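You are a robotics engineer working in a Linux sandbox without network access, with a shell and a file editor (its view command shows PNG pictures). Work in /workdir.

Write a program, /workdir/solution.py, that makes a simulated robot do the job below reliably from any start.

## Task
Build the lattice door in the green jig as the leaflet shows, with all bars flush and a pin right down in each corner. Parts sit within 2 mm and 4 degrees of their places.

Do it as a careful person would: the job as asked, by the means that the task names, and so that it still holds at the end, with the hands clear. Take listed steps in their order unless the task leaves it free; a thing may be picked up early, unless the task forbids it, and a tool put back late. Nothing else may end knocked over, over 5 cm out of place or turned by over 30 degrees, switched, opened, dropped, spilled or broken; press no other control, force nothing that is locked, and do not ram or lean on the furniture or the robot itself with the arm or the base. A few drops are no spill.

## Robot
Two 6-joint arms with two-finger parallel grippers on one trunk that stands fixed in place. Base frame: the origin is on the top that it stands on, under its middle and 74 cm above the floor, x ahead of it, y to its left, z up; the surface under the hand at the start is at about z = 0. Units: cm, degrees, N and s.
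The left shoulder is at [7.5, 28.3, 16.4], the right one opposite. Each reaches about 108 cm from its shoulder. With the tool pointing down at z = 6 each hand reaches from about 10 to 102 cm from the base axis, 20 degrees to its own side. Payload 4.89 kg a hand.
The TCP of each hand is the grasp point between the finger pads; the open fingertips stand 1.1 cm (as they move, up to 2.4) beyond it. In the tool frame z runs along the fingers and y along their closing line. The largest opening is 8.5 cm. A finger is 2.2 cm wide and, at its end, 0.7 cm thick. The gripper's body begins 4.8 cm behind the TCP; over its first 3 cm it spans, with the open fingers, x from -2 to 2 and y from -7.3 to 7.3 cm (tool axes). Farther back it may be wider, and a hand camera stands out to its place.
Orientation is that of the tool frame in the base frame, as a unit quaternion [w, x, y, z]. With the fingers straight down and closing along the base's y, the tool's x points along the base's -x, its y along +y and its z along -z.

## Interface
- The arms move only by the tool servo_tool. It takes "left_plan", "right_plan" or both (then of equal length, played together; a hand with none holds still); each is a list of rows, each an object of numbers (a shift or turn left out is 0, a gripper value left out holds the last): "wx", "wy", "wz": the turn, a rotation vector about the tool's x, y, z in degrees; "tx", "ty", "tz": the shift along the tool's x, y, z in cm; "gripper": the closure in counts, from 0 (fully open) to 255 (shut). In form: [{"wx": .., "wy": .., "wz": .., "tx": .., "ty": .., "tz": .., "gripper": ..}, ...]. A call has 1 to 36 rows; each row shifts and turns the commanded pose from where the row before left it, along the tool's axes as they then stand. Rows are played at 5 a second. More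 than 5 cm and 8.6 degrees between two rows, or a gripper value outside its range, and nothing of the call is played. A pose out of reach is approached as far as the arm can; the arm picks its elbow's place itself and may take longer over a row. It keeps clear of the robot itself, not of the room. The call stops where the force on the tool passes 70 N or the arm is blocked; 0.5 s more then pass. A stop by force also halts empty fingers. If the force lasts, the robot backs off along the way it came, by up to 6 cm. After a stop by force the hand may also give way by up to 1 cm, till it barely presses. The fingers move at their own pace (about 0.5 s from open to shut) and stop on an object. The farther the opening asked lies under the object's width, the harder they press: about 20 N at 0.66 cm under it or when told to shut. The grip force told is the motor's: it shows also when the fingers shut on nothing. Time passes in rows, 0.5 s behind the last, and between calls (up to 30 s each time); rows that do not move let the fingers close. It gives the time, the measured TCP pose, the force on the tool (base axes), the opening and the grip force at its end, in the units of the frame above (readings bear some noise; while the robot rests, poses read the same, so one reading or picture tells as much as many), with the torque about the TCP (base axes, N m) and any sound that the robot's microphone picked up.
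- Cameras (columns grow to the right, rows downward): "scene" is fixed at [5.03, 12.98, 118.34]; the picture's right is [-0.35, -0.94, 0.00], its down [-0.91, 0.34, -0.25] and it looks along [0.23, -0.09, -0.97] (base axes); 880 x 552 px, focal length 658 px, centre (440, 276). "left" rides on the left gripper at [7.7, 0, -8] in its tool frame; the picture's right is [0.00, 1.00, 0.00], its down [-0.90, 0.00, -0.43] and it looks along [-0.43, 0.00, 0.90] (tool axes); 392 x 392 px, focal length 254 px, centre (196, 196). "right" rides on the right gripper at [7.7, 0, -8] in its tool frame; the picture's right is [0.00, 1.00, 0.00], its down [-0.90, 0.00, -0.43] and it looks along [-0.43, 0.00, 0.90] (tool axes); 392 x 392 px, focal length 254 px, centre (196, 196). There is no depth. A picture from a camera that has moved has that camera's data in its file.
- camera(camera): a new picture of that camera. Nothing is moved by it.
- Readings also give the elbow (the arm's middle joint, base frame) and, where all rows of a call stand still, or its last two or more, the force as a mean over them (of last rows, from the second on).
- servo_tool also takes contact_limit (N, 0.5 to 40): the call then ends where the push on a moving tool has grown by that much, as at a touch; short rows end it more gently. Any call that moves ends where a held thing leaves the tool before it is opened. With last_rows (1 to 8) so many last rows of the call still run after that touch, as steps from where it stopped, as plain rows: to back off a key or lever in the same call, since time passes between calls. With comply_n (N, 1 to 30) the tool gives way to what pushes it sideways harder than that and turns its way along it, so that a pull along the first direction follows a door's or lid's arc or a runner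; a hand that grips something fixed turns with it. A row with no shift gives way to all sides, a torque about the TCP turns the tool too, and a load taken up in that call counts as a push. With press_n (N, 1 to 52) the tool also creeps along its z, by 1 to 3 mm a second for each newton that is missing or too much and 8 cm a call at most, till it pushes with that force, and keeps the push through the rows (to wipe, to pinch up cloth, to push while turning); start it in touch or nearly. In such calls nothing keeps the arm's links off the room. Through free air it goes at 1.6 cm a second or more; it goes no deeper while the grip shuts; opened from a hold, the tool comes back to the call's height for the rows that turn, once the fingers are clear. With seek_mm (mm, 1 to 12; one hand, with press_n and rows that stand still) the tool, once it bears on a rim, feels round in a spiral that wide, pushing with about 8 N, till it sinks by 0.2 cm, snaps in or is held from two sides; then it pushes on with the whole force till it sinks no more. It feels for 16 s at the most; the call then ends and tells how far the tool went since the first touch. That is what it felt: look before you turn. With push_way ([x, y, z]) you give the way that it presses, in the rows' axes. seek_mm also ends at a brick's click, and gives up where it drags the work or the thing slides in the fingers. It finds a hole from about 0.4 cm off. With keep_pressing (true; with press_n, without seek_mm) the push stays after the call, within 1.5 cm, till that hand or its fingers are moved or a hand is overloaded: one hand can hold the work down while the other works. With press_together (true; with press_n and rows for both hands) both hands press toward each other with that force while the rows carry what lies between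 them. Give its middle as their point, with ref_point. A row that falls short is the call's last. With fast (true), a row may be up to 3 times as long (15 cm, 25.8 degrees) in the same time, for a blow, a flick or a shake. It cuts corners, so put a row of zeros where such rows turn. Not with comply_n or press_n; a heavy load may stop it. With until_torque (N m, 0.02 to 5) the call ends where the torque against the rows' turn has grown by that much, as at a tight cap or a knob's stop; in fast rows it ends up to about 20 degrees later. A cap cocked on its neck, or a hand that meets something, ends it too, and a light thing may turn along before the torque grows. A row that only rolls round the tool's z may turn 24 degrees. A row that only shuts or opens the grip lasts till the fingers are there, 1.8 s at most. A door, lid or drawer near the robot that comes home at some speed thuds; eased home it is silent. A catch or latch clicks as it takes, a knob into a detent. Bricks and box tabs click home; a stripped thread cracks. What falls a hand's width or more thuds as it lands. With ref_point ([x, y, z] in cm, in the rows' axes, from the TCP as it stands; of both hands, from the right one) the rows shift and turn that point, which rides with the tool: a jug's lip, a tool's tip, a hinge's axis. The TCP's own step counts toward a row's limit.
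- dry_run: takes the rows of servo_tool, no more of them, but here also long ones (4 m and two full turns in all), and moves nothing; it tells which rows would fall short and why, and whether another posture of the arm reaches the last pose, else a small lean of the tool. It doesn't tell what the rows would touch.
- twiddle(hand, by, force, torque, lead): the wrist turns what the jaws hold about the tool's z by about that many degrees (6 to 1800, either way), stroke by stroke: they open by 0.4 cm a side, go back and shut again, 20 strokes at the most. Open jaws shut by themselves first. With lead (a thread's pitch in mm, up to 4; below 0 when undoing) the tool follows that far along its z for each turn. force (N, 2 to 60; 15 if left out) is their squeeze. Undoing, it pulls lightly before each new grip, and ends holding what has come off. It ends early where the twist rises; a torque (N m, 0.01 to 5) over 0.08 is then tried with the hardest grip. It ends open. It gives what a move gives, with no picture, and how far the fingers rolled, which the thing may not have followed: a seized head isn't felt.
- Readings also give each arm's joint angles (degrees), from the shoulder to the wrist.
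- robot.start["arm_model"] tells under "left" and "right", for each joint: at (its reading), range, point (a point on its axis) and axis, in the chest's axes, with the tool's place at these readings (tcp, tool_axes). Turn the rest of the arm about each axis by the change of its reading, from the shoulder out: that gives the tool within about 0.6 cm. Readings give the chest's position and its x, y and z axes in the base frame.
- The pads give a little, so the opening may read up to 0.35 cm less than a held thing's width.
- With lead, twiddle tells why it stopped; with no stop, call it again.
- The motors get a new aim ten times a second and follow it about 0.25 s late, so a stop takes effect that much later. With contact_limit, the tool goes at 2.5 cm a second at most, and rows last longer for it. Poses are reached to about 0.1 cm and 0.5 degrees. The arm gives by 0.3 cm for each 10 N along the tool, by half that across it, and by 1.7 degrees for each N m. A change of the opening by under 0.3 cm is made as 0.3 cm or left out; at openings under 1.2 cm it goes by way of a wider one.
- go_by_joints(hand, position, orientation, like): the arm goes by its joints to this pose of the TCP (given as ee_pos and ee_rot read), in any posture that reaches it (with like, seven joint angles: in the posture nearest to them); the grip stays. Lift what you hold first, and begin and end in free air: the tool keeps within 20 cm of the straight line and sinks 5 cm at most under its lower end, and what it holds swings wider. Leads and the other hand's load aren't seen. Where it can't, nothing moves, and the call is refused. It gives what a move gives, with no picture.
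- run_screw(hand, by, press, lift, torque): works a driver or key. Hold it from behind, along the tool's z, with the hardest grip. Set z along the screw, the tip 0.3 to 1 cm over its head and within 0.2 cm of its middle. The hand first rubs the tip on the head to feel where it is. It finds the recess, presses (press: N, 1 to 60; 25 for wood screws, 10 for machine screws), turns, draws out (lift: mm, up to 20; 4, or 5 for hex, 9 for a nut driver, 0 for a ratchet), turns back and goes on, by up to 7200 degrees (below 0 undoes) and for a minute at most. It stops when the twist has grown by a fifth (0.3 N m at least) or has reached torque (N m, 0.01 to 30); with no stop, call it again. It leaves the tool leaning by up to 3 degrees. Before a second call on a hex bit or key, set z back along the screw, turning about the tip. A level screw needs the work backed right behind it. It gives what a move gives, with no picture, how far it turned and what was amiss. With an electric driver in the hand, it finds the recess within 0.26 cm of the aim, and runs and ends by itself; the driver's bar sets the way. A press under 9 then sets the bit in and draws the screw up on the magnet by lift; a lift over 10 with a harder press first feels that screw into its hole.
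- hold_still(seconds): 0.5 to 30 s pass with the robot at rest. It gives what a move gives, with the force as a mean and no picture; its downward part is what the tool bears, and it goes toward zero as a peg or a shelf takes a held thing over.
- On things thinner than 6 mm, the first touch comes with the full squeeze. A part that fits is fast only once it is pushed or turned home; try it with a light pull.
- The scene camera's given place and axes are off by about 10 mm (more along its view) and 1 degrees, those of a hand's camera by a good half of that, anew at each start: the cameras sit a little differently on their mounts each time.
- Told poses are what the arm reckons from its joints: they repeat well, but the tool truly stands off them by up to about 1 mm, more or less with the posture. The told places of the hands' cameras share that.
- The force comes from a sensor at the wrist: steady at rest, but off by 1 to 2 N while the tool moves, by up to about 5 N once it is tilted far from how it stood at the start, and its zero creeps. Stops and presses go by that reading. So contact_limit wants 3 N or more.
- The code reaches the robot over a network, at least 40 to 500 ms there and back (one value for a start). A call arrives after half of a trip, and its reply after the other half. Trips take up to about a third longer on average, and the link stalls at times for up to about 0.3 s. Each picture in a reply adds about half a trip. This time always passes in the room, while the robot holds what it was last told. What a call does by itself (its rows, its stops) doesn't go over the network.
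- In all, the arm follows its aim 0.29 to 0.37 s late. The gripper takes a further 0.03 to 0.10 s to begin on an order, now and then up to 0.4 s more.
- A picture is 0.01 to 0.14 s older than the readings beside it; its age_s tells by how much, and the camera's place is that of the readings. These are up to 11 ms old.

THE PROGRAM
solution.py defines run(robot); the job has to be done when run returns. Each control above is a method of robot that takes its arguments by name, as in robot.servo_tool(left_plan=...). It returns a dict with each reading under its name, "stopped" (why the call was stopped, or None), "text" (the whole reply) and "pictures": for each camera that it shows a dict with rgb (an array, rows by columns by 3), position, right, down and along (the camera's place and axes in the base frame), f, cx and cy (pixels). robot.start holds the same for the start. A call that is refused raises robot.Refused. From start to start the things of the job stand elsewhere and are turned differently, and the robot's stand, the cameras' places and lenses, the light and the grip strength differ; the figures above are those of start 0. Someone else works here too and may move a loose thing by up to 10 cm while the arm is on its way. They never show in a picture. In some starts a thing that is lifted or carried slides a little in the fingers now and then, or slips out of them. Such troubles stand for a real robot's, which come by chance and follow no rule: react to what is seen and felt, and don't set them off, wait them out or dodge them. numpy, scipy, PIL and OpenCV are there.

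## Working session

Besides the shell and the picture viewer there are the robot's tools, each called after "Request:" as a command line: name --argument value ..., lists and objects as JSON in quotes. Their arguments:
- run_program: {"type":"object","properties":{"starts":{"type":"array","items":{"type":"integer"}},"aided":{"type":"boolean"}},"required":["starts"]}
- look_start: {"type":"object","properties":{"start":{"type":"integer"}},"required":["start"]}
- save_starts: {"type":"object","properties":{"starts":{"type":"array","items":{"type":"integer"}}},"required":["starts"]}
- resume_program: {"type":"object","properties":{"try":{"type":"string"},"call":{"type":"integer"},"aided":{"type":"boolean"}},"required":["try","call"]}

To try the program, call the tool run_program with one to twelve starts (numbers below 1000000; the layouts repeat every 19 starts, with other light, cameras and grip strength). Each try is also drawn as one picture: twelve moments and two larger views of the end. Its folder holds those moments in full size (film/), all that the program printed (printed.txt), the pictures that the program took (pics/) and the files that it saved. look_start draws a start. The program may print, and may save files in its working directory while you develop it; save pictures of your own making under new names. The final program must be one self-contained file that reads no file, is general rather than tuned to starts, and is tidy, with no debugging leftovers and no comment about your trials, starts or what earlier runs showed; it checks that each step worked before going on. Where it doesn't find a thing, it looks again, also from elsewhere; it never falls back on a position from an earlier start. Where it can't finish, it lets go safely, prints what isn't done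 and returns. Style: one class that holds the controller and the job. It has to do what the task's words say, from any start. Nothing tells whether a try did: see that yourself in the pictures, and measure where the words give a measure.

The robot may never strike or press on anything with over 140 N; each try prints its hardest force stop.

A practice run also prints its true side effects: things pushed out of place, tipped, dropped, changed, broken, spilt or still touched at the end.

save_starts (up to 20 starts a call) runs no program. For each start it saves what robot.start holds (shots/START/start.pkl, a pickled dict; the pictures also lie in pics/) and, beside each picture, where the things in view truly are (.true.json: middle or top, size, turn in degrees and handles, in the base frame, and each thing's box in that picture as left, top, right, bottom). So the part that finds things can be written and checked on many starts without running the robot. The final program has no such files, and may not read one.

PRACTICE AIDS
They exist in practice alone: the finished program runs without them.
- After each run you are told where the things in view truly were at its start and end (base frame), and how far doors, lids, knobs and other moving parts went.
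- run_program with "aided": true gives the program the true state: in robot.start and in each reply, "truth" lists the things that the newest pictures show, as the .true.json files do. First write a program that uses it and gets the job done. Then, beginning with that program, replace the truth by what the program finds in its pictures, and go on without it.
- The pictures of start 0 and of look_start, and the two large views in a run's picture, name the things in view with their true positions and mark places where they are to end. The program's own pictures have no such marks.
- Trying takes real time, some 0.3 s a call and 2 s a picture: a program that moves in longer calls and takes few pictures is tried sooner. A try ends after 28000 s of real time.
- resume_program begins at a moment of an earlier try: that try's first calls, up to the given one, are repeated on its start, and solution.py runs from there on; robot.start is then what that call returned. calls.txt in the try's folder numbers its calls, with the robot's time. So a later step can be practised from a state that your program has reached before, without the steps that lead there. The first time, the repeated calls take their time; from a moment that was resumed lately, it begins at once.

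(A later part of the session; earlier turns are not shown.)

Request:
run_program --starts '[1030,1031,1032,1034,1035,1036,1037,1038,1039,1040]' --aided true

```text
start 1030: the program ran to its end; ended at 875 s after 425 calls; force stops 0; side effects: none; picture: runs/034_start1030/film.png
truly, at the start (base frame, cm): long frame stile middle [34.1, 7.1, 0.9], turned 177.0 degrees; short frame rail middle [40.7, -36.0, 0.9], turned 8.0 degrees; long frame stile middle [36.6, 12.2, 0.9], turned -1.0 degrees; short frame rail middle [40.0, -43.4, 0.9], turned 2.0 degrees; long lattice bar middle [44.7, 18.1, 0.6], turned -173.0 degrees; long lattice bar middle [25.6, 27.9, 0.6], turned 178.0 degrees; short lattice bar middle [41.1, -48.7, 0.6], turned 0.0 degrees; short lattice bar middle [38.7, -54.9, 0.6], turned -10.0 degrees; short lattice bar middle [50.6, -63.4, 0.6], turned -6.0 degrees; short lattice bar middle [54.3, -10.7, 0.6], turned -113.0 degrees; leaflet middle [69.7, -3.0, 13.3], turned -91.0 degrees
truly, at the end (base frame, cm): long frame stile middle [43.7, -15.0, 2.1], turned -90.0 degrees; short frame rail middle [35.0, -28.7, 2.1], turned 180.0 degrees; long frame stile middle [26.3, -15.0, 2.1], turned 90.0 degrees; short frame rail middle [35.0, -1.3, 2.1], turned 0.0 degrees; long lattice bar middle [35.0, -15.0, 2.4], turned 90.0 degrees; long lattice bar middle [31.2, -15.0, 2.4], turned -90.0 degrees; long lattice bar middle [38.8, -15.0, 2.4], turned 90.0 degrees; short lattice bar middle [35.0, -19.5, 2.4], turned 0.0 degrees; short lattice bar middle [35.0, -6.7, 2.4], turned 0.0 degrees; short lattice bar middle [35.0, -10.7, 2.4], turned 0.0 degrees; short lattice bar middle [35.0, -23.4, 2.4], turned 180.0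 degrees; corner pin middle [26.3, -28.7, 2.8], turned -73.0 degrees
built 15 ['  #425 r[13]  t=875 p=[51.06, -33.18, 57.88] F=[0.3, -0.1, -1.6] T=[0.0, 0.04, 0.01] w=8.53/0.1  ', 'The door is built.', 'real 1223.4633994102478 calls 425']

start 1031: the program ran to its end; ended at 867 s after 446 calls; force stops 0; side effects: none; picture: runs/034_start1031/film.png
truly, at the start (base frame, cm): long frame stile middle [28.4, 9.1, 0.9], turned 6.0 degrees; short frame rail middle [45.2, -37.1, 0.9], turned 180.0 degrees; long frame stile middle [40.7, 35.1, 0.9], turned -178.0 degrees; short frame rail middle [41.5, -42.6, 0.9], turned -4.0 degrees; long lattice bar middle [38.6, 16.5, 0.6], turned -3.0 degrees; long lattice bar middle [37.0, 21.6, 0.6], turned -4.0 degrees; long lattice bar middle [28.7, 26.3, 0.6], turned 1.0 degrees; short lattice bar middle [36.5, -48.3, 0.6], turned 4.0 degrees; short lattice bar middle [39.0, -52.5, 0.6], turned 0.0 degrees; short lattice bar middle [36.6, -64.1, 0.6], turned -56.0 degrees; short lattice bar middle [50.5, -14.3, 0.6], turned -94.0 degrees; leaflet middle [68.5, -10.8, 13.3], turned -83.0 degrees
truly, at the end (base frame, cm): long frame stile middle [43.7, -15.0, 2.1], turned -90.0 degrees; short frame rail middle [35.0, -28.7, 2.1], turned -180.0 degrees; long frame stile middle [26.3, -15.0, 2.1], turned 90.0 degrees; short frame rail middle [35.0, -1.3, 2.1], turned 0.0 degrees; long lattice bar middle [31.2, -15.0, 2.4], turned -90.0 degrees; long lattice bar middle [35.0, -15.0, 2.4], turned -90.0 degrees; long lattice bar middle [38.8, -15.0, 2.4], turned -90.0 degrees; short lattice bar middle [35.0, -6.7, 2.4], turned 180.0 degrees; short lattice bar middle [35.0, -10.6, 2.4], turned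 0.0 degrees; short lattice bar middle [35.0, -19.4, 2.4], turned 0.0 degrees; short lattice bar middle [35.0, -23.4, 2.4], turned -180.0 degrees; corner pin middle [43.7, -1.3, 2.8], turned 166.0 degrees; corner pin middle [26.3, -1.3, 2.8], turned 6.0 degrees
built 15 ['  #446 l[15]  t=867 p=[51.11, 32.95, 58.01] F=[-1.1, 0.6, -0.2] T=[-0.09, -0.17, 0.0] w=8.47/0.1  ', 'The door is built.', 'real 1207.7582039833069 calls 446']

start 1032: the program ran to its end; ended at 890 s after 429 calls; force stops 0; side effects: none; picture: runs/034_start1032/film.png
truly, at the start (base frame, cm): long frame stile middle [32.4, 22.6, 0.9], turned -8.0 degrees; short frame rail middle [40.9, -25.1, 0.9], turned 21.0 degrees; long frame stile middle [28.5, 51.9, 0.9], turned -164.0 degrees; short frame rail middle [40.7, -50.1, 0.9], turned -151.0 degrees; long lattice bar middle [36.7, 33.5, 0.6], turned 5.0 degrees; long lattice bar middle [37.3, 38.5, 0.6], turned 1.0 degrees; long lattice bar middle [26.7, 42.4, 0.6], turned 176.0 degrees; short lattice bar middle [39.9, -33.9, 0.6], turned 3.0 degrees; short lattice bar middle [37.8, -37.9, 0.6], turned -5.0 degrees; short lattice bar middle [39.0, -41.8, 0.6], turned 0.0 degrees; short lattice bar middle [50.1, 4.0, 0.6], turned -93.0 degrees; corner pin middle [19.8, -5.8, 1.6], turned 103.0 degrees; corner pin middle [24.0, -29.2, 2.0], turned -90.0 degrees; corner pin middle [24.0, -32.8, 2.0], turned -90.0 degrees; corner pin middle [24.0, -36.4, 2.0], turned -90.0 degrees; leaflet middle [66.7, 8.8, 13.3], turned -81.0 degrees
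truly, at the end (base frame, cm): long frame stile middle [43.7, 0.0, 2.1], turned -90.0 degrees; short frame rail middle [35.0, 13.7, 2.1], turned 0.0 degrees; long frame stile middle [26.3, 0.0, 2.1], turned 90.0 degrees; short frame rail middle [35.0, -13.7, 2.1], turned 180.0 degrees; long lattice bar middle [31.2, 0.0, 2.4], turned -90.0 degrees; long lattice bar middle [35.0, 0.0, 2.4], turned -90.0 degrees; long lattice bar middle [38.8, 0.0, 2.4], turned 90.0 degrees; short lattice bar middle [35.0, -8.4, 2.4], turned 0.0 degrees; short lattice bar middle [35.0, 8.4, 2.4], turned 0.0 degrees; short lattice bar middle [35.0, -4.4, 2.4], turned 0.0 degrees; short lattice bar middle [35.0, 4.4, 2.4], turned 180.0 degrees
built 15 ['  #429 r[15]  t=890 p=[51.14, -33.23, 57.8] F=[-0.5, -0.8, -0.6] T=[0.1, -0.07, 0.0] w=8.52/0.1  ', 'The door is built.', 'real 1236.1318771839142 calls 429']

start 1034: the program ran to its end; ended at 972 s after 406 calls; force stops 0; side effects: none; picture: runs/034_start1034/film.png
truly, at the start (base frame, cm): long frame stile middle [35.1, 31.5, 0.9], turned 1.0 degrees; short frame rail middle [6.1, -17.6, 0.9], turned -67.0 degrees; long frame stile middle [34.4, 37.7, 0.9], turned 3.0 degrees; short frame rail middle [46.4, -14.5, 0.9], turned 174.0 degrees; long lattice bar middle [36.4, 43.0, 0.6], turned -1.0 degrees; long lattice bar middle [38.3, 46.5, 0.6], turned 2.0 degrees; long lattice bar middle [45.5, 50.8, 0.6], turned 2.0 degrees; short lattice bar middle [36.1, -22.4, 0.6], turned 2.0 degrees; short lattice bar middle [35.0, -26.3, 0.6], turned -2.0 degrees; short lattice bar middle [27.8, -37.1, 0.6], turned 174.0 degrees; short lattice bar middle [53.1, -1.6, 0.6], turned -97.0 degrees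; corner pin middle [24.0, -15.6, 2.0], turned -90.0 degrees; corner pin middle [24.0, -19.2, 2.0], turned -90.0 degrees; corner pin middle [24.0, -22.8, 2.0], turned -90.0 degrees; corner pin middle [31.2, -31.3, 1.6], turned 143.0 degrees; leaflet middle [68.3, 21.6, 13.3], turned -91.0 degrees
truly, at the end (base frame, cm): long frame stile middle [43.7, 10.0, 2.1], turned -90.0 degrees; short frame rail middle [35.0, 23.7, 2.1], turned 0.0 degrees; long frame stile middle [26.3, 10.0, 2.1], turned 90.0 degrees; short frame rail middle [35.0, -3.7, 2.1], turned -180.0 degrees; long lattice bar middle [31.2, 10.0, 2.4], turned -90.0 degrees; long lattice bar middle [38.8, 10.0, 2.4], turned -90.0 degrees; long lattice bar middle [35.0, 10.0, 2.4], turned -90.0 degrees; short lattice bar middle [35.0, 5.6, 2.4], turned 0.0 degrees; short lattice bar middle [35.0, 1.6, 2.4], turned 180.0 degrees; short lattice bar middle [35.0, 14.4, 2.4], turned 180.0 degrees; short lattice bar middle [35.0, 18.5, 2.4], turned 0.0 degrees; corner pin middle [43.8, 23.7, 2.8], turned -71.0 degrees; corner pin middle [26.3, 23.7, 2.8], turned -41.0 degrees
built 15 ['  #406 l[12]  t=972 p=[51.08, 32.87, 58.0] F=[0.3, 0.7, 0.0] T=[-0.09, 0.05, -0.01] w=8.48/0.2  ', 'The door is built.', 'real 1206.4753112792969 calls 406']

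start 1035: the program ran to its end; ended at 797 s after 385 calls; force stops 0; side effects: none; picture: runs/034_start1035/film.png
truly, at the start (base frame, cm): long frame stile middle [36.1, 56.6, 0.9], turned 16.0 degrees; short frame rail middle [31.4, -17.3, 0.9], turned 5.0 degrees; long frame stile middle [34.2, 27.4, 0.9], turned -12.0 degrees; short frame rail middle [31.4, -24.0, 0.9], turned -3.0 degrees; long lattice bar middle [33.2, 38.1, 0.6], turned -13.0 degrees; long lattice bar middle [32.9, 44.2, 0.6], turned 180.0 degrees; long lattice bar middle [32.9, 47.7, 0.6], turned 0.0 degrees; short lattice bar middle [34.1, -29.1, 0.6], turned -3.0 degrees; short lattice bar middle [36.1, -36.2, 0.6], turned -2.0 degrees; short lattice bar middle [39.0, -47.8, 0.6], turned 101.0 degrees; short lattice bar middle [45.5, -1.9, 0.6], turned 98.0 degrees; corner pin middle [19.0, -20.6, 2.0], turned -90.0 degrees; corner pin middle [19.0, -24.2, 2.0], turned -90.0 degrees; corner pin middle [19.0, -27.8, 2.0], turned -90.0 degrees; corner pin middle [23.7, -35.6, 1.6], turned 77.0 degrees; leaflet middle [63.4, 14.9, 13.3], turned -88.0 degrees
truly, at the end (base frame, cm): long frame stile middle [21.3, 5.0, 2.1], turned 90.0 degrees; short frame rail middle [30.0, 18.7, 2.1], turned 0.0 degrees; long frame stile middle [38.7, 5.0, 2.1], turned -90.0 degrees; short frame rail middle [30.0, -8.7, 2.1], turned 180.0 degrees; long lattice bar middle [26.2, 5.0, 2.4], turned -90.0 degrees; long lattice bar middle [30.0, 5.0, 2.4], turned 90.0 degrees; long lattice bar middle [33.8, 5.0, 2.4], turned -90.0 degrees; short lattice bar middle [30.0, 9.4, 2.4], turned 0.0 degrees; short lattice bar middle [30.0, -3.4, 2.4], turned 0.0 degrees;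 short lattice bar middle [30.0, 13.4, 2.4], turned -180.0 degrees; short lattice bar middle [30.0, 0.6, 2.4], turned -180.0 degrees; corner pin middle [38.7, -8.7, 2.8], turned -58.0 degrees; corner pin middle [21.3, 18.7, 2.8], turned -58.0 degrees; corner pin middle [38.7, 18.7, 2.8], turned 135.0 degrees
built 15 ['  #385 r[17]  t=796 p=[51.03, -33.15, 57.86] F=[0.2, 0.0, 0.2] T=[0.02, 0.05, 0.01] w=8.53/0.1  ', 'The door is built.', 'real 1098.0620419979095 calls 385']

start 1036: the program ran to its end; ended at 965 s after 536 calls; force stops 0; side effects: none; picture: runs/034_start1036/film.png
truly, at the start (base frame, cm): long frame stile middle [20.1, 20.7, 0.9], turned -178.0 degrees; short frame rail middle [45.2, -22.1, 0.9], turned -6.0 degrees; long frame stile middle [43.3, 28.1, 0.9], turned -4.0 degrees; short frame rail middle [38.8, -28.5, 0.9], turned 5.0 degrees; long lattice bar middle [38.8, 33.1, 0.6], turned 1.0 degrees; long lattice bar middle [37.0, 37.5, 0.6], turned 0.0 degrees; long lattice bar middle [43.1, 45.6, 0.6], turned -21.0 degrees; short lattice bar middle [41.3, -33.5, 0.6], turned 0.0 degrees; short lattice bar middle [41.0, -37.6, 0.6], turned 4.0 degrees; short lattice bar middle [51.2, -41.8, 0.6], turned -6.0 degrees; short lattice bar middle [53.3, -2.2, 0.6], turned 75.0 degrees; corner pin middle [19.9, -8.9, 1.6], turned 43.0 degrees; corner pin middle [18.0, -26.5, 1.6], turned 179.0 degrees; corner pin middle [24.0, -32.8, 2.0], turned -90.0 degrees; leaflet middle [69.6, 0.4, 13.3], turned -86.0 degrees; setting block middle [69.0, 52.0, 1.5], turned -102.0 degrees
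truly, at the end (base frame, cm): long frame stile middle [43.7, 0.0, 2.1], turned -90.0 degrees; short frame rail middle [35.0, 13.7, 2.1], turned 0.0 degrees; long frame stile middle [26.3, 0.0, 2.1], turned 90.0 degrees; short frame rail middle [35.0, -13.7, 2.1], turned -180.0 degrees; long lattice bar middle [38.8, 33.1, 0.6], turned 1.0 degrees; long lattice bar middle [37.0, 37.5, 0.6], turned 0.0 degrees; long lattice bar middle [43.1, 45.6, 0.6], turned -21.0 degrees; short lattice bar middle [41.3, -33.5, 0.6], turned 0.0 degrees; short lattice bar middle [41.0, -37.6, 0.6], turned 4.0 degrees; short lattice bar middle [51.2, -41.8, 0.6], turned -6.0 degrees; short lattice bar middle [53.3, -2.2, 0.6], turned 75.0 degrees; corner pin middle [43.7, -13.7, 2.8], turned 74.0 degrees; corner pin middle [43.7, 13.7, 2.8], turned -46.0 degrees; corner pin middle [26.3, -13.7, 2.8], turned -165.0 degrees
built 7 ['Stopped: no pin could be found and seated. Not in place: pin, long bar, long bar, long bar, short bar, short bar, short bar, short bar.', '  #536 l[15]  t=965 p=[51.04, 32.82, 57.99] F=[-0.9, -0.9, -0.2] T=[0.11, -0.08, -0.02] w=8.51/0.1  ', 'real 1143.4800448417664 calls 536']

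start 1037: the program ran to its end; ended at 821 s after 381 calls; force stops 0; side effects: none; picture: runs/034_start1037/film.png
truly, at the start (base frame, cm): long frame stile middle [28.0, 30.1, 0.9], turned 0.0 degrees; short frame rail middle [7.8, -16.6, 0.9], turned -93.0 degrees; long frame stile middle [38.2, 36.1, 0.9], turned 6.0 degrees; short frame rail middle [44.0, -17.6, 0.9], turned 6.0 degrees; long lattice bar middle [32.7, 43.3, 0.6], turned 176.0 degrees; long lattice bar middle [45.4, 48.4, 0.6], turned 1.0 degrees; long lattice bar middle [35.4, 61.6, 0.6], turned 41.0 degrees; short lattice bar middle [44.3, -24.6, 0.6], turned 1.0 degrees; short lattice bar middle [47.2, -31.5, 0.6], turned -167.0 degrees; short lattice bar middle [40.0, -44.6, 0.6], turned -139.0 degrees; short lattice bar middle [49.4, 7.0, 0.6], turned -90.0 degrees; corner pin middle [19.9, -5.2, 1.6], turned -85.0 degrees; corner pin middle [24.0, -19.2, 2.0], turned -90.0 degrees; corner pin middle [24.0, -22.8, 2.0], turned -90.0 degrees; corner pin middle [24.0, -26.4, 2.0], turned -90.0 degrees; leaflet middle [63.5, 8.7, 13.3], turned -90.0 degrees
truly, at the end (base frame, cm): long frame stile middle [43.7, 10.0, 2.1], turned -90.0 degrees; short frame rail middle [35.0, 23.7, 2.1], turned 0.0 degrees; long frame stile middle [26.3, 10.0, 2.1], turned 90.0 degrees; short frame rail middle [35.0, -3.7, 2.1], turned 180.0 degrees; long lattice bar middle [38.8, 10.0, 2.4], turned 90.0 degrees; long lattice bar middle [35.0, 10.0, 2.4], turned -90.0 degrees; long lattice bar middle [31.2, 10.0, 2.4], turned -90.0 degrees; short lattice bar middle [35.0, 14.4, 2.4], turned 180.0 degrees; short lattice bar middle [35.0, 1.6, 2.4], turned 180.0 degrees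; short lattice bar middle [35.0, 18.4, 2.4], turned 0.0 degrees; short lattice bar middle [35.0, 5.6, 2.4], turned 0.0 degrees; corner pin middle [26.3, 23.7, 2.8], turned -46.0 degrees; corner pin middle [43.7, 23.7, 2.8], turned -40.0 degrees
built 15 ['  #381 r[17]  t=821 p=[50.88, -33.12, 58.08] F=[0.0, -0.4, -0.1] T=[0.06, -0.01, 0.02] w=8.52/0.1  ', 'The door is built.', 'real 1141.5502421855927 calls 381']

start 1038: the program ran to its end; ended at 921 s after 360 calls; force stops 0; side effects: none; picture: runs/034_start1038/film.png
truly, at the start (base frame, cm): long frame stile middle [25.9, 31.3, 0.9], turned -11.0 degrees; short frame rail middle [6.7, -16.7, 0.9], turned -82.0 degrees; long frame stile middle [37.0, 38.0, 0.9], turned 0.0 degrees; short frame rail middle [56.4, -13.6, 0.9], turned 32.0 degrees; long lattice bar middle [41.7, 44.0, 0.6], turned -3.0 degrees; long lattice bar middle [37.0, 47.5, 0.6], turned 0.0 degrees; long lattice bar middle [40.2, 59.0, 0.6], turned 33.0 degrees; short lattice bar middle [36.1, -17.3, 0.6], turned 17.0 degrees; short lattice bar middle [35.9, -27.5, 0.6], turned -3.0 degrees; short lattice bar middle [55.0, -26.6, 0.6], turned -153.0 degrees; short lattice bar middle [50.5, 15.7, 0.6], turned 96.0 degrees; corner pin middle [16.9, -9.9, 1.6], turned -94.0 degrees; corner pin middle [24.0, -22.8, 2.0], turned -90.0 degrees; corner pin middle [13.1, -31.3, 1.6], turned -46.0 degrees; leaflet middle [64.9, 18.8, 13.3], turned -87.0 degrees; setting block middle [69.0, 62.0, 1.5], turned -102.0 degrees
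truly, at the end (base frame, cm): long frame stile middle [43.7, 10.0, 2.1], turned -90.0 degrees; short frame rail middle [35.0, -3.7, 2.1], turned -180.0 degrees; long frame stile middle [26.3, 10.0, 2.1], turned 90.0 degrees; short frame rail middle [35.0, 23.7, 2.1], turned 0.0 degrees; long lattice bar middle [31.2, 10.0, 2.4], turned -90.0 degrees; long lattice bar middle [35.0, 10.0, 2.4], turned -90.0 degrees; long lattice bar middle [38.8, 10.0, 2.4], turned -90.0 degrees; short lattice bar middle [35.0, 1.6, 2.4], turned 0.0 degrees; short lattice bar middle [35.0, 18.4, 2.4], turned 0.0 degrees; short lattice bar middle [35.0, 14.4, 2.4], turned -180.0 degrees; short lattice bar middle [35.0, 5.6, 2.4], turned -180.0 degrees; corner pin middle [26.3, -3.7, 2.8], turned -105.0 degrees; corner pin middle [43.7, 23.7, 2.8], turned -66.0 degrees; corner pin middle [26.3, 23.7, 2.8], turned -44.0 degrees; corner pin middle [43.7, -3.7, 2.8], turned -45.0 degrees
built 15 ['  #360 r[17]  t=921 p=[50.92, -33.19, 57.96] F=[-1.6, 0.8, -0.6] T=[-0.12, -0.22, 0.02] w=8.53/0.1  ', 'The door is built.', 'real 1262.5793857574463 calls 360']

start 1039: the program ran to its end; ended at 953 s after 424 calls; force stops 0; side effects: none; picture: runs/034_start1039/film.png
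truly, at the start (base frame, cm): long frame stile middle [30.4, 7.8, 0.9], turned 4.0 degrees; short frame rail middle [41.7, -36.6, 0.9], turned -1.0 degrees; long frame stile middle [41.0, 14.4, 0.9], turned 1.0 degrees; short frame rail middle [41.6, -43.2, 0.9], turned 6.0 degrees; long lattice bar middle [34.2, 18.6, 0.6], turned -1.0 degrees; long lattice bar middle [37.0, 22.5, 0.6], turned 0.0 degrees; long lattice bar middle [37.4, 31.2, 0.6], turned -167.0 degrees; short lattice bar middle [42.4, -48.6, 0.6], turned 1.0 degrees; short lattice bar middle [44.6, -52.5, 0.6], turned -5.0 degrees; short lattice bar middle [39.9, -65.5, 0.6], turned -96.0 degrees; short lattice bar middle [51.5, -5.4, 0.6], turned 100.0 degrees; corner pin middle [24.0, -44.2, 2.0], turned -90.0 degrees; corner pin middle [24.0, -47.8, 2.0], turned -90.0 degrees; corner pin middle [26.5, -52.7, 1.6], turned -114.0 degrees; leaflet middle [68.4, -28.2, 13.3], turned -84.0 degrees
truly, at the end (base frame, cm): long frame stile middle [26.3, -15.0, 2.1], turned 90.0 degrees; short frame rail middle [35.0, -1.3, 2.1], turned 0.0 degrees; long frame stile middle [43.7, -15.0, 2.1], turned -90.0 degrees; short frame rail middle [35.0, -28.7, 2.1], turned -180.0 degrees; long lattice bar middle [31.2, -15.0, 2.4], turned -90.0 degrees; long lattice bar middle [35.0, -15.0, 2.4], turned -90.0 degrees; long lattice bar middle [38.8, -15.0, 2.4], turned 90.0 degrees; short lattice bar middle [35.0, -10.6, 2.4], turned 0.0 degrees; short lattice bar middle [35.0, -6.6, 2.4], turned 0.0 degrees; short lattice bar middle [35.0, -19.4, 2.4], turned 0.0 degrees; short lattice bar middle [35.1, -23.4, 2.4], turned 0.0 degrees; corner pin middle [43.7, -28.7, 2.8], turned 135.0 degrees; corner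 pin middle [43.7, -1.3, 2.8], turned -15.0 degrees; corner pin middle [26.3, -1.3, 2.8], turned 10.0 degrees; corner pin middle [26.3, -28.7, 2.8], turned -54.0 degrees
built 15 ['  #424 r[13]  t=952 p=[50.97, -33.09, 57.97] F=[0.9, -0.9, 0.4] T=[0.11, 0.14, 0.0] w=8.53/0.0  ', 'The door is built.', 'real 1328.2478585243225 calls 424']

start 1040: the program ran to its end; ended at 810 s after 366 calls; force stops 0; side effects: none; picture: runs/034_start1040/film.png
truly, at the start (base frame, cm): long frame stile middle [35.3, 37.0, 0.9], turned -179.0 degrees; short frame rail middle [16.9, -7.9, 0.9], turned 79.0 degrees; long frame stile middle [46.5, 11.0, 0.9], turned 4.0 degrees; short frame rail middle [38.5, -39.7, 0.9], turned 148.0 degrees; long lattice bar middle [32.6, 18.9, 0.6], turned -1.0 degrees; long lattice bar middle [30.1, 22.3, 0.6], turned 1.0 degrees; long lattice bar middle [43.3, 27.0, 0.6], turned -4.0 degrees; short lattice bar middle [45.1, -50.2, 0.6], turned -11.0 degrees; short lattice bar middle [34.7, -62.5, 0.6], turned -91.0 degrees; short lattice bar middle [41.8, -64.2, 0.6], turned -71.0 degrees; short lattice bar middle [52.2, -15.3, 0.6], turned -76.0 degrees; corner pin middle [17.6, -27.4, 1.6], turned 19.0 degrees; corner pin middle [24.0, -44.2, 2.0], turned -90.0 degrees; corner pin middle [17.3, -43.3, 1.6], turned -168.0 degrees; leaflet middle [69.2, -15.9, 13.3], turned -92.0 degrees
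truly, at the end (base frame, cm): long frame stile middle [43.7, -15.0, 2.1], turned -90.0 degrees; short frame rail middle [35.0, -28.7, 2.1], turned 180.0 degrees; long frame stile middle [26.3, -15.0, 2.1], turned 90.0 degrees; short frame rail middle [35.0, -1.3, 2.1], turned 0.0 degrees; long lattice bar middle [31.2, -15.0, 2.4], turned -90.0 degrees; long lattice bar middle [35.0, -15.0, 2.4], turned -90.0 degrees; long lattice bar middle [38.8, -15.0, 2.4], turned -90.0 degrees; short lattice bar middle [35.1, -6.6, 2.4], turned 0.0 degrees; short lattice bar middle [35.0, -10.6, 2.4], turned 0.0 degrees; short lattice bar middle [35.0, -23.4, 2.4], turned 0.0 degrees; short lattice bar middle [35.0, -19.4, 2.4], turned 0.0 degrees; corner pin middle [26.3, -28.7, 2.8], turned -4.0 degrees; corner pin middle [26.3, -1.3, 2.8], turned 1.0 degrees; corner pin middle [43.7, -1.3, 2.8], turned -12.0 degrees; corner pin middle [43.7, -28.7, 2.8], turned -133.0 degrees
built 15 ['  #366 r[13]  t=810 p=[50.99, -33.18, 57.94] F=[0.2, 0.4, -0.1] T=[-0.06, 0.02, -0.03] w=8.52/0.0  ', 'The door is built.', 'real 1053.2661337852478 calls 366']
```

```bash
cd /workdir && ls && wc -l src/*.py && grep DROPPED runs/034_start1036/log.txt; tail -60 runs/034_start1036/log.txt | cut -c1-220
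```

```text
__pycache__
build.sh
cases.py
chk.py
cov.py
dimfit.py
ev.sh
exp
explore_base.py
f1.pkl
f1.py
f1r.pkl
f2.py
f3.py
f4.py
f4_0.pkl
f4_8.pkl
f5.py
f5_0.pkl
f5_8.pkl
f5b.py
f6.py
f6_0.pkl
f6_8.pkl
f7.py
f8.pkl
f8.py
f9.py
frompics.py
g1.py
i1.pkl
i1.py
i2.py
i3.py
i4.py
i5.py
i6.py
inhand.py
j1.pkl
j1.py
j1.txt
j2.py
j3.py
lg.sh
lib.py
main.py
montage.py
old
ortho.py
pics
pm.py
r1.py
r2.py
r3.py
reach_S.pkl
rs.sh
runs
seg.sh
shots
solution.py
src
start0
stats.py
strip.py
stub.py
t.py
t0.py
t1.py
t2.py
t3.py
t4.py
t5.py
truth.py
view
  214 src/a_geometry.py
  266 src/b_vision.py
  215 src/c_find.py
  279 src/d_motion.py
  652 src/e_job.py
   69 src/z_dev.py
 1695 total
DROPPED stile [34.704 14.099  9.216]
DROPPED pin [ 30.807 -20.021   7.078]
DROPPED pin [ 12.825 -29.862   5.362]
  #487 shot 142
  #488 dry every row is in reach
  #489 r[20]  t=903 p=[7.38, -27.58, 10.55] F=[-2.4, -1.1, 0.4] T=[0.06, -0.02, 0.15] w=8.51/0.0  
  #490 shot 143
    seen [   2.342  -33.735    0.393 -107.385   33.688  107.39 ] 0.94
    seen [   2.352  -33.722    0.39  -107.572   33.443  107.575] 0.94
    seen [   2.342  -33.735    0.393 -107.385   33.688  107.39 ] 0.94
    costs {'right': 26.6, 'left': 28.1}
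  #491 dry right hand would fall short: row 13, 14 (row 13: the arm would meet the robot's body; short by 1.4 cm and 0.0 degrees; no clear posture reaches the last pose from here; it does with the tool turned by [1.0, -2
  #492 dry right hand would fall short: row 17, 18 (row 17: the arm would meet the robot's body; short by 1.4 cm and 0.0 degrees; no clear posture reaches the last pose from here; it does with the tool turned by [1.0, -2
  #493 dry right hand would fall short: row 17, 18 (row 17: the arm would meet the robot's body; short by 1.4 cm and 0.0 degrees; no clear posture reaches the last pose from here; it does with the tool turned by [1.0, -2
  #494 dry right hand would fall short: row 18, 19 (row 18: the arm would meet the robot's body; short by 1.4 cm and 0.0 degrees; no clear posture reaches the last pose from here; it does with the tool turned by [-18.0, 
  #495 dry right hand would fall short: row 18, 19 (row 18: the arm would meet the robot's body; short by 1.4 cm and 0.0 degrees; no clear posture reaches the last pose from here; it does with the tool turned by [-18.0, 
  #496 dry right hand would fall short: row 18, 19 (row 18: the arm would meet the robot's body; short by 1.4 cm and 0.0 degrees; no clear posture reaches the last pose from here; it does with the tool turned by [-18.0, 
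  #497 dry right hand would fall short: row 13, 14 (row 13: the arm would meet the robot's body; short by 3.1 cm and 0.0 degrees; no clear posture reaches the last pose from here)
  #498 dry right hand would fall short: row 17, 18 (row 17: the arm would meet the robot's body; short by 3.0 cm and 0.0 degrees; no clear posture reaches the last pose from here)
  #499 dry right hand would fall short: row 20, 21 (row 20: the arm would meet the robot's body; short by 3.0 cm and 0.0 degrees; no clear posture reaches the last pose from here)
    no grasp [47.038 47.762 47.817 48.175]
  #500 dry every row is in reach
  #501 r[18]  t=915 p=[50.87, -33.28, 58.17] F=[0.4, -0.2, -0.5] T=[0.04, 0.06, -0.03] w=8.51/0.0  
  #502 dry left hand would fall short: row 10, 11, 13, 14, 15, 16, 17, 18, 19, 20, 21, 22, 23, 24, 25, 26, 27, 28, 29, 30, 31, 32, 33, 34 (row 10: the arm can't take that pose from this posture; short by 2.1 cm and 0.0 d
  #503 dry left hand would fall short: row 10, 11, 12, 13, 14, 15, 16, 17, 18, 19, 20, 21, 22 (row 10: the arm can't take that pose from this posture; short by 0.5 cm and 0.0 degrees; no clear posture reaches the last po
  #504 dry left hand would fall short: row 10, 11, 12, 13, 14, 15, 16, 17, 18, 19, 20, 21, 22 (row 10: the arm can't take that pose from this posture; short by 0.5 cm and 0.0 degrees; no clear posture reaches the last po
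  #505 dry left hand would fall short: row 6, 7, 8, 9, 10, 11, 12, 13, 14, 15, 16, 17, 18, 19 (row 6: the arm can't take that pose from this posture; short by 2.6 cm and 0.0 degrees; no clear posture reaches the last pos
  #506 dry left hand would fall short: row 6, 7, 8, 9, 10, 11, 12, 13, 14, 15, 16, 17, 18, 19 (row 6: the arm can't take that pose from this posture; short by 2.6 cm and 0.0 degrees; no clear posture reaches the last pos
  #507 dry left hand would fall short: row 18, 19, 20, 21, 22 (row 18: the arm would meet the robot's body; short by 4.1 cm and 7.0 degrees; no clear posture reaches the last pose from here)
  #508 dry left hand would fall short: row 11, 12, 13, 14, 15, 16, 17, 18, 19, 20, 21, 22 (row 11: the arm can't take that pose from this posture; short by 6.4 cm and 0.0 degrees; no clear posture reaches the last pose f
  #509 dry left hand would fall short: row 11, 12, 13, 14, 15, 16, 17, 18, 19, 20, 21, 22 (row 11: the arm can't take that pose from this posture; short by 6.4 cm and 0.0 degrees; no clear posture reaches the last pose f
  #510 dry left hand would fall short: row 9, 10, 11, 12, 13, 14, 15, 16, 17, 18, 19, 20 (row 9: the arm can't take that pose from this posture; short by 6.1 cm and 0.0 degrees; no clear posture reaches the last pose fro
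  #511 dry left hand would fall short: row 9, 10, 11, 12, 13, 14, 15, 16, 17, 18 (row 9: the arm would meet the other arm; short by 3.2 cm and 6.0 degrees; no clear posture reaches the last pose from here)
  #512 dry left hand would fall short: row 11, 12, 13, 14, 15, 16, 17, 18, 19, 20, 21, 22 (row 11: joint 6 at its end (1 is at the shoulder); short by 7.1 cm and 12.0 degrees; no clear posture reaches the last pose from 
  #513 dry left hand would fall short: row 13, 29, 30, 31, 32, 33, 34 (row 13: the arm would meet the robot's body; short by 3.2 cm and 8.0 degrees; no clear posture reaches the last pose from here)
  #514 shot 144
    leads []
  #515 dry left hand would fall short: row 11, 12, 13, 14, 15, 16, 17, 18, 19, 20, 21, 22 (row 11: joint 1 at its end (1 is at the shoulder); short by 6.2 cm and 0.0 degrees; no clear posture reaches the last pose from h
  #516 dry left hand would fall short: row 11, 12, 13, 14, 15, 16, 17, 18, 19, 20, 21, 22 (row 11: joint 1 at its end (1 is at the shoulder); short by 6.2 cm and 0.0 degrees; no clear posture reaches the last pose from h
  #517 dry left hand would fall short: row 9, 10, 11, 12, 13, 14, 15, 16, 17, 18, 19, 20 (row 9: the arm can't take that pose from this posture; short by 6.0 cm and 0.0 degrees; no clear posture reaches the last pose fro
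  #518 dry left hand would fall short: row 8, 9, 10, 11, 12, 13, 14, 15, 16, 17, 18, 19, 20 (row 8: the arm can't take that pose from this posture; short by 6.1 cm and 11.0 degrees; no clear posture reaches the last pose
  #519 dry left hand would fall short: row 8, 9, 10, 11, 12, 13, 14, 15, 16, 17, 18, 19, 20 (row 8: the arm can't take that pose from this posture; short by 6.1 cm and 11.0 degrees; no clear posture reaches the last pose
  #520 dry left hand would fall short: row 11, 12, 13, 14, 15, 16, 17, 18, 19, 20, 21, 22, 23 (row 11: the arm can't take that pose from this posture; short by 3.1 cm and 4.0 degrees; no clear posture reaches the last po
  #521 dry left hand would fall short: row 7, 8, 9, 10, 11, 12, 13, 14, 15, 16, 17, 18, 19, 20, 21, 22 (row 7: joint 6 at its end (1 is at the shoulder); short by 3.2 cm and 6.0 degrees; no clear posture reaches the last
  #522 dry left hand would fall short: row 7, 8, 9, 10, 11, 12, 13, 14, 15, 16, 17, 18, 19, 20, 21 (row 7: joint 6 at its end (1 is at the shoulder); short by 2.5 cm and 5.0 degrees; no clear posture reaches the last pos
  #523 dry left hand would fall short: row 7, 8, 9, 10, 11, 12, 13, 14, 15, 16, 17, 18 (row 7: the arm would meet the robot's body; short by 1.9 cm and 5.0 degrees; no clear posture reaches the last pose from here)
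  #524 dry left hand would fall short: row 20, 26, 27, 28, 29, 30, 31 (row 20: joint 3 at its end (1 is at the shoulder); short by 4.0 cm and 5.0 degrees; no clear posture reaches the last pose from here)
  #525 dry left hand would fall short: row 24, 25, 26, 27, 28, 29 (row 24: the arm would meet the robot's body; short by 3.4 cm and 0.0 degrees; no clear posture reaches the last pose from here)
  #526 dry left hand would fall short: row 23, 24, 25, 26, 27, 28 (row 23: the arm would meet the other arm; short by 2.7 cm and 0.0 degrees; no clear posture reaches the last pose from here)
  #527 shot 145
  #528 l[15]  t=946 p=[25.34, 13.34, 11.63] F=[-0.1, -0.3, 0.2] T=[0.04, 0.02, 0.01] w=8.51/0.1  
  #529 shot 146
    leads [(0.5, 25.0, 11.9, 0)]
  #530 l[12]  t=950 p=[24.96, 11.96, 9.83] F=[-0.4, -0.3, -0.4] T=[0.04, -0.01, -0.01] w=8.51/0.1  
  #531 shot 147
  #532 l[21]  t=956 p=[34.67, 11.86, 11.75] F=[-0.6, -0.7, -0.4] T=[0.09, -0.06, -0.03] w=8.51/0.1  
  #533 shot 148
    leads [(0.64, 26.2, 14.4, 0)]
  #534 l[18]  t=961 p=[26.17, 14.47, 9.83] F=[0.1, -0.9, -0.3] T=[0.13, 0.03, -0.01] w=8.51/0.0  
  #535 shot 149
Stopped: no pin could be found and seated. Not in place: pin, long bar, long bar, long bar, short bar, short bar, short bar, short bar.
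  #536 l[15]  t=965 p=[51.04, 32.82, 57.99] F=[-0.9, -0.9, -0.2] T=[0.11, -0.08, -0.02] w=8.51/0.1  
real 1143.4800448417664 calls 536
```

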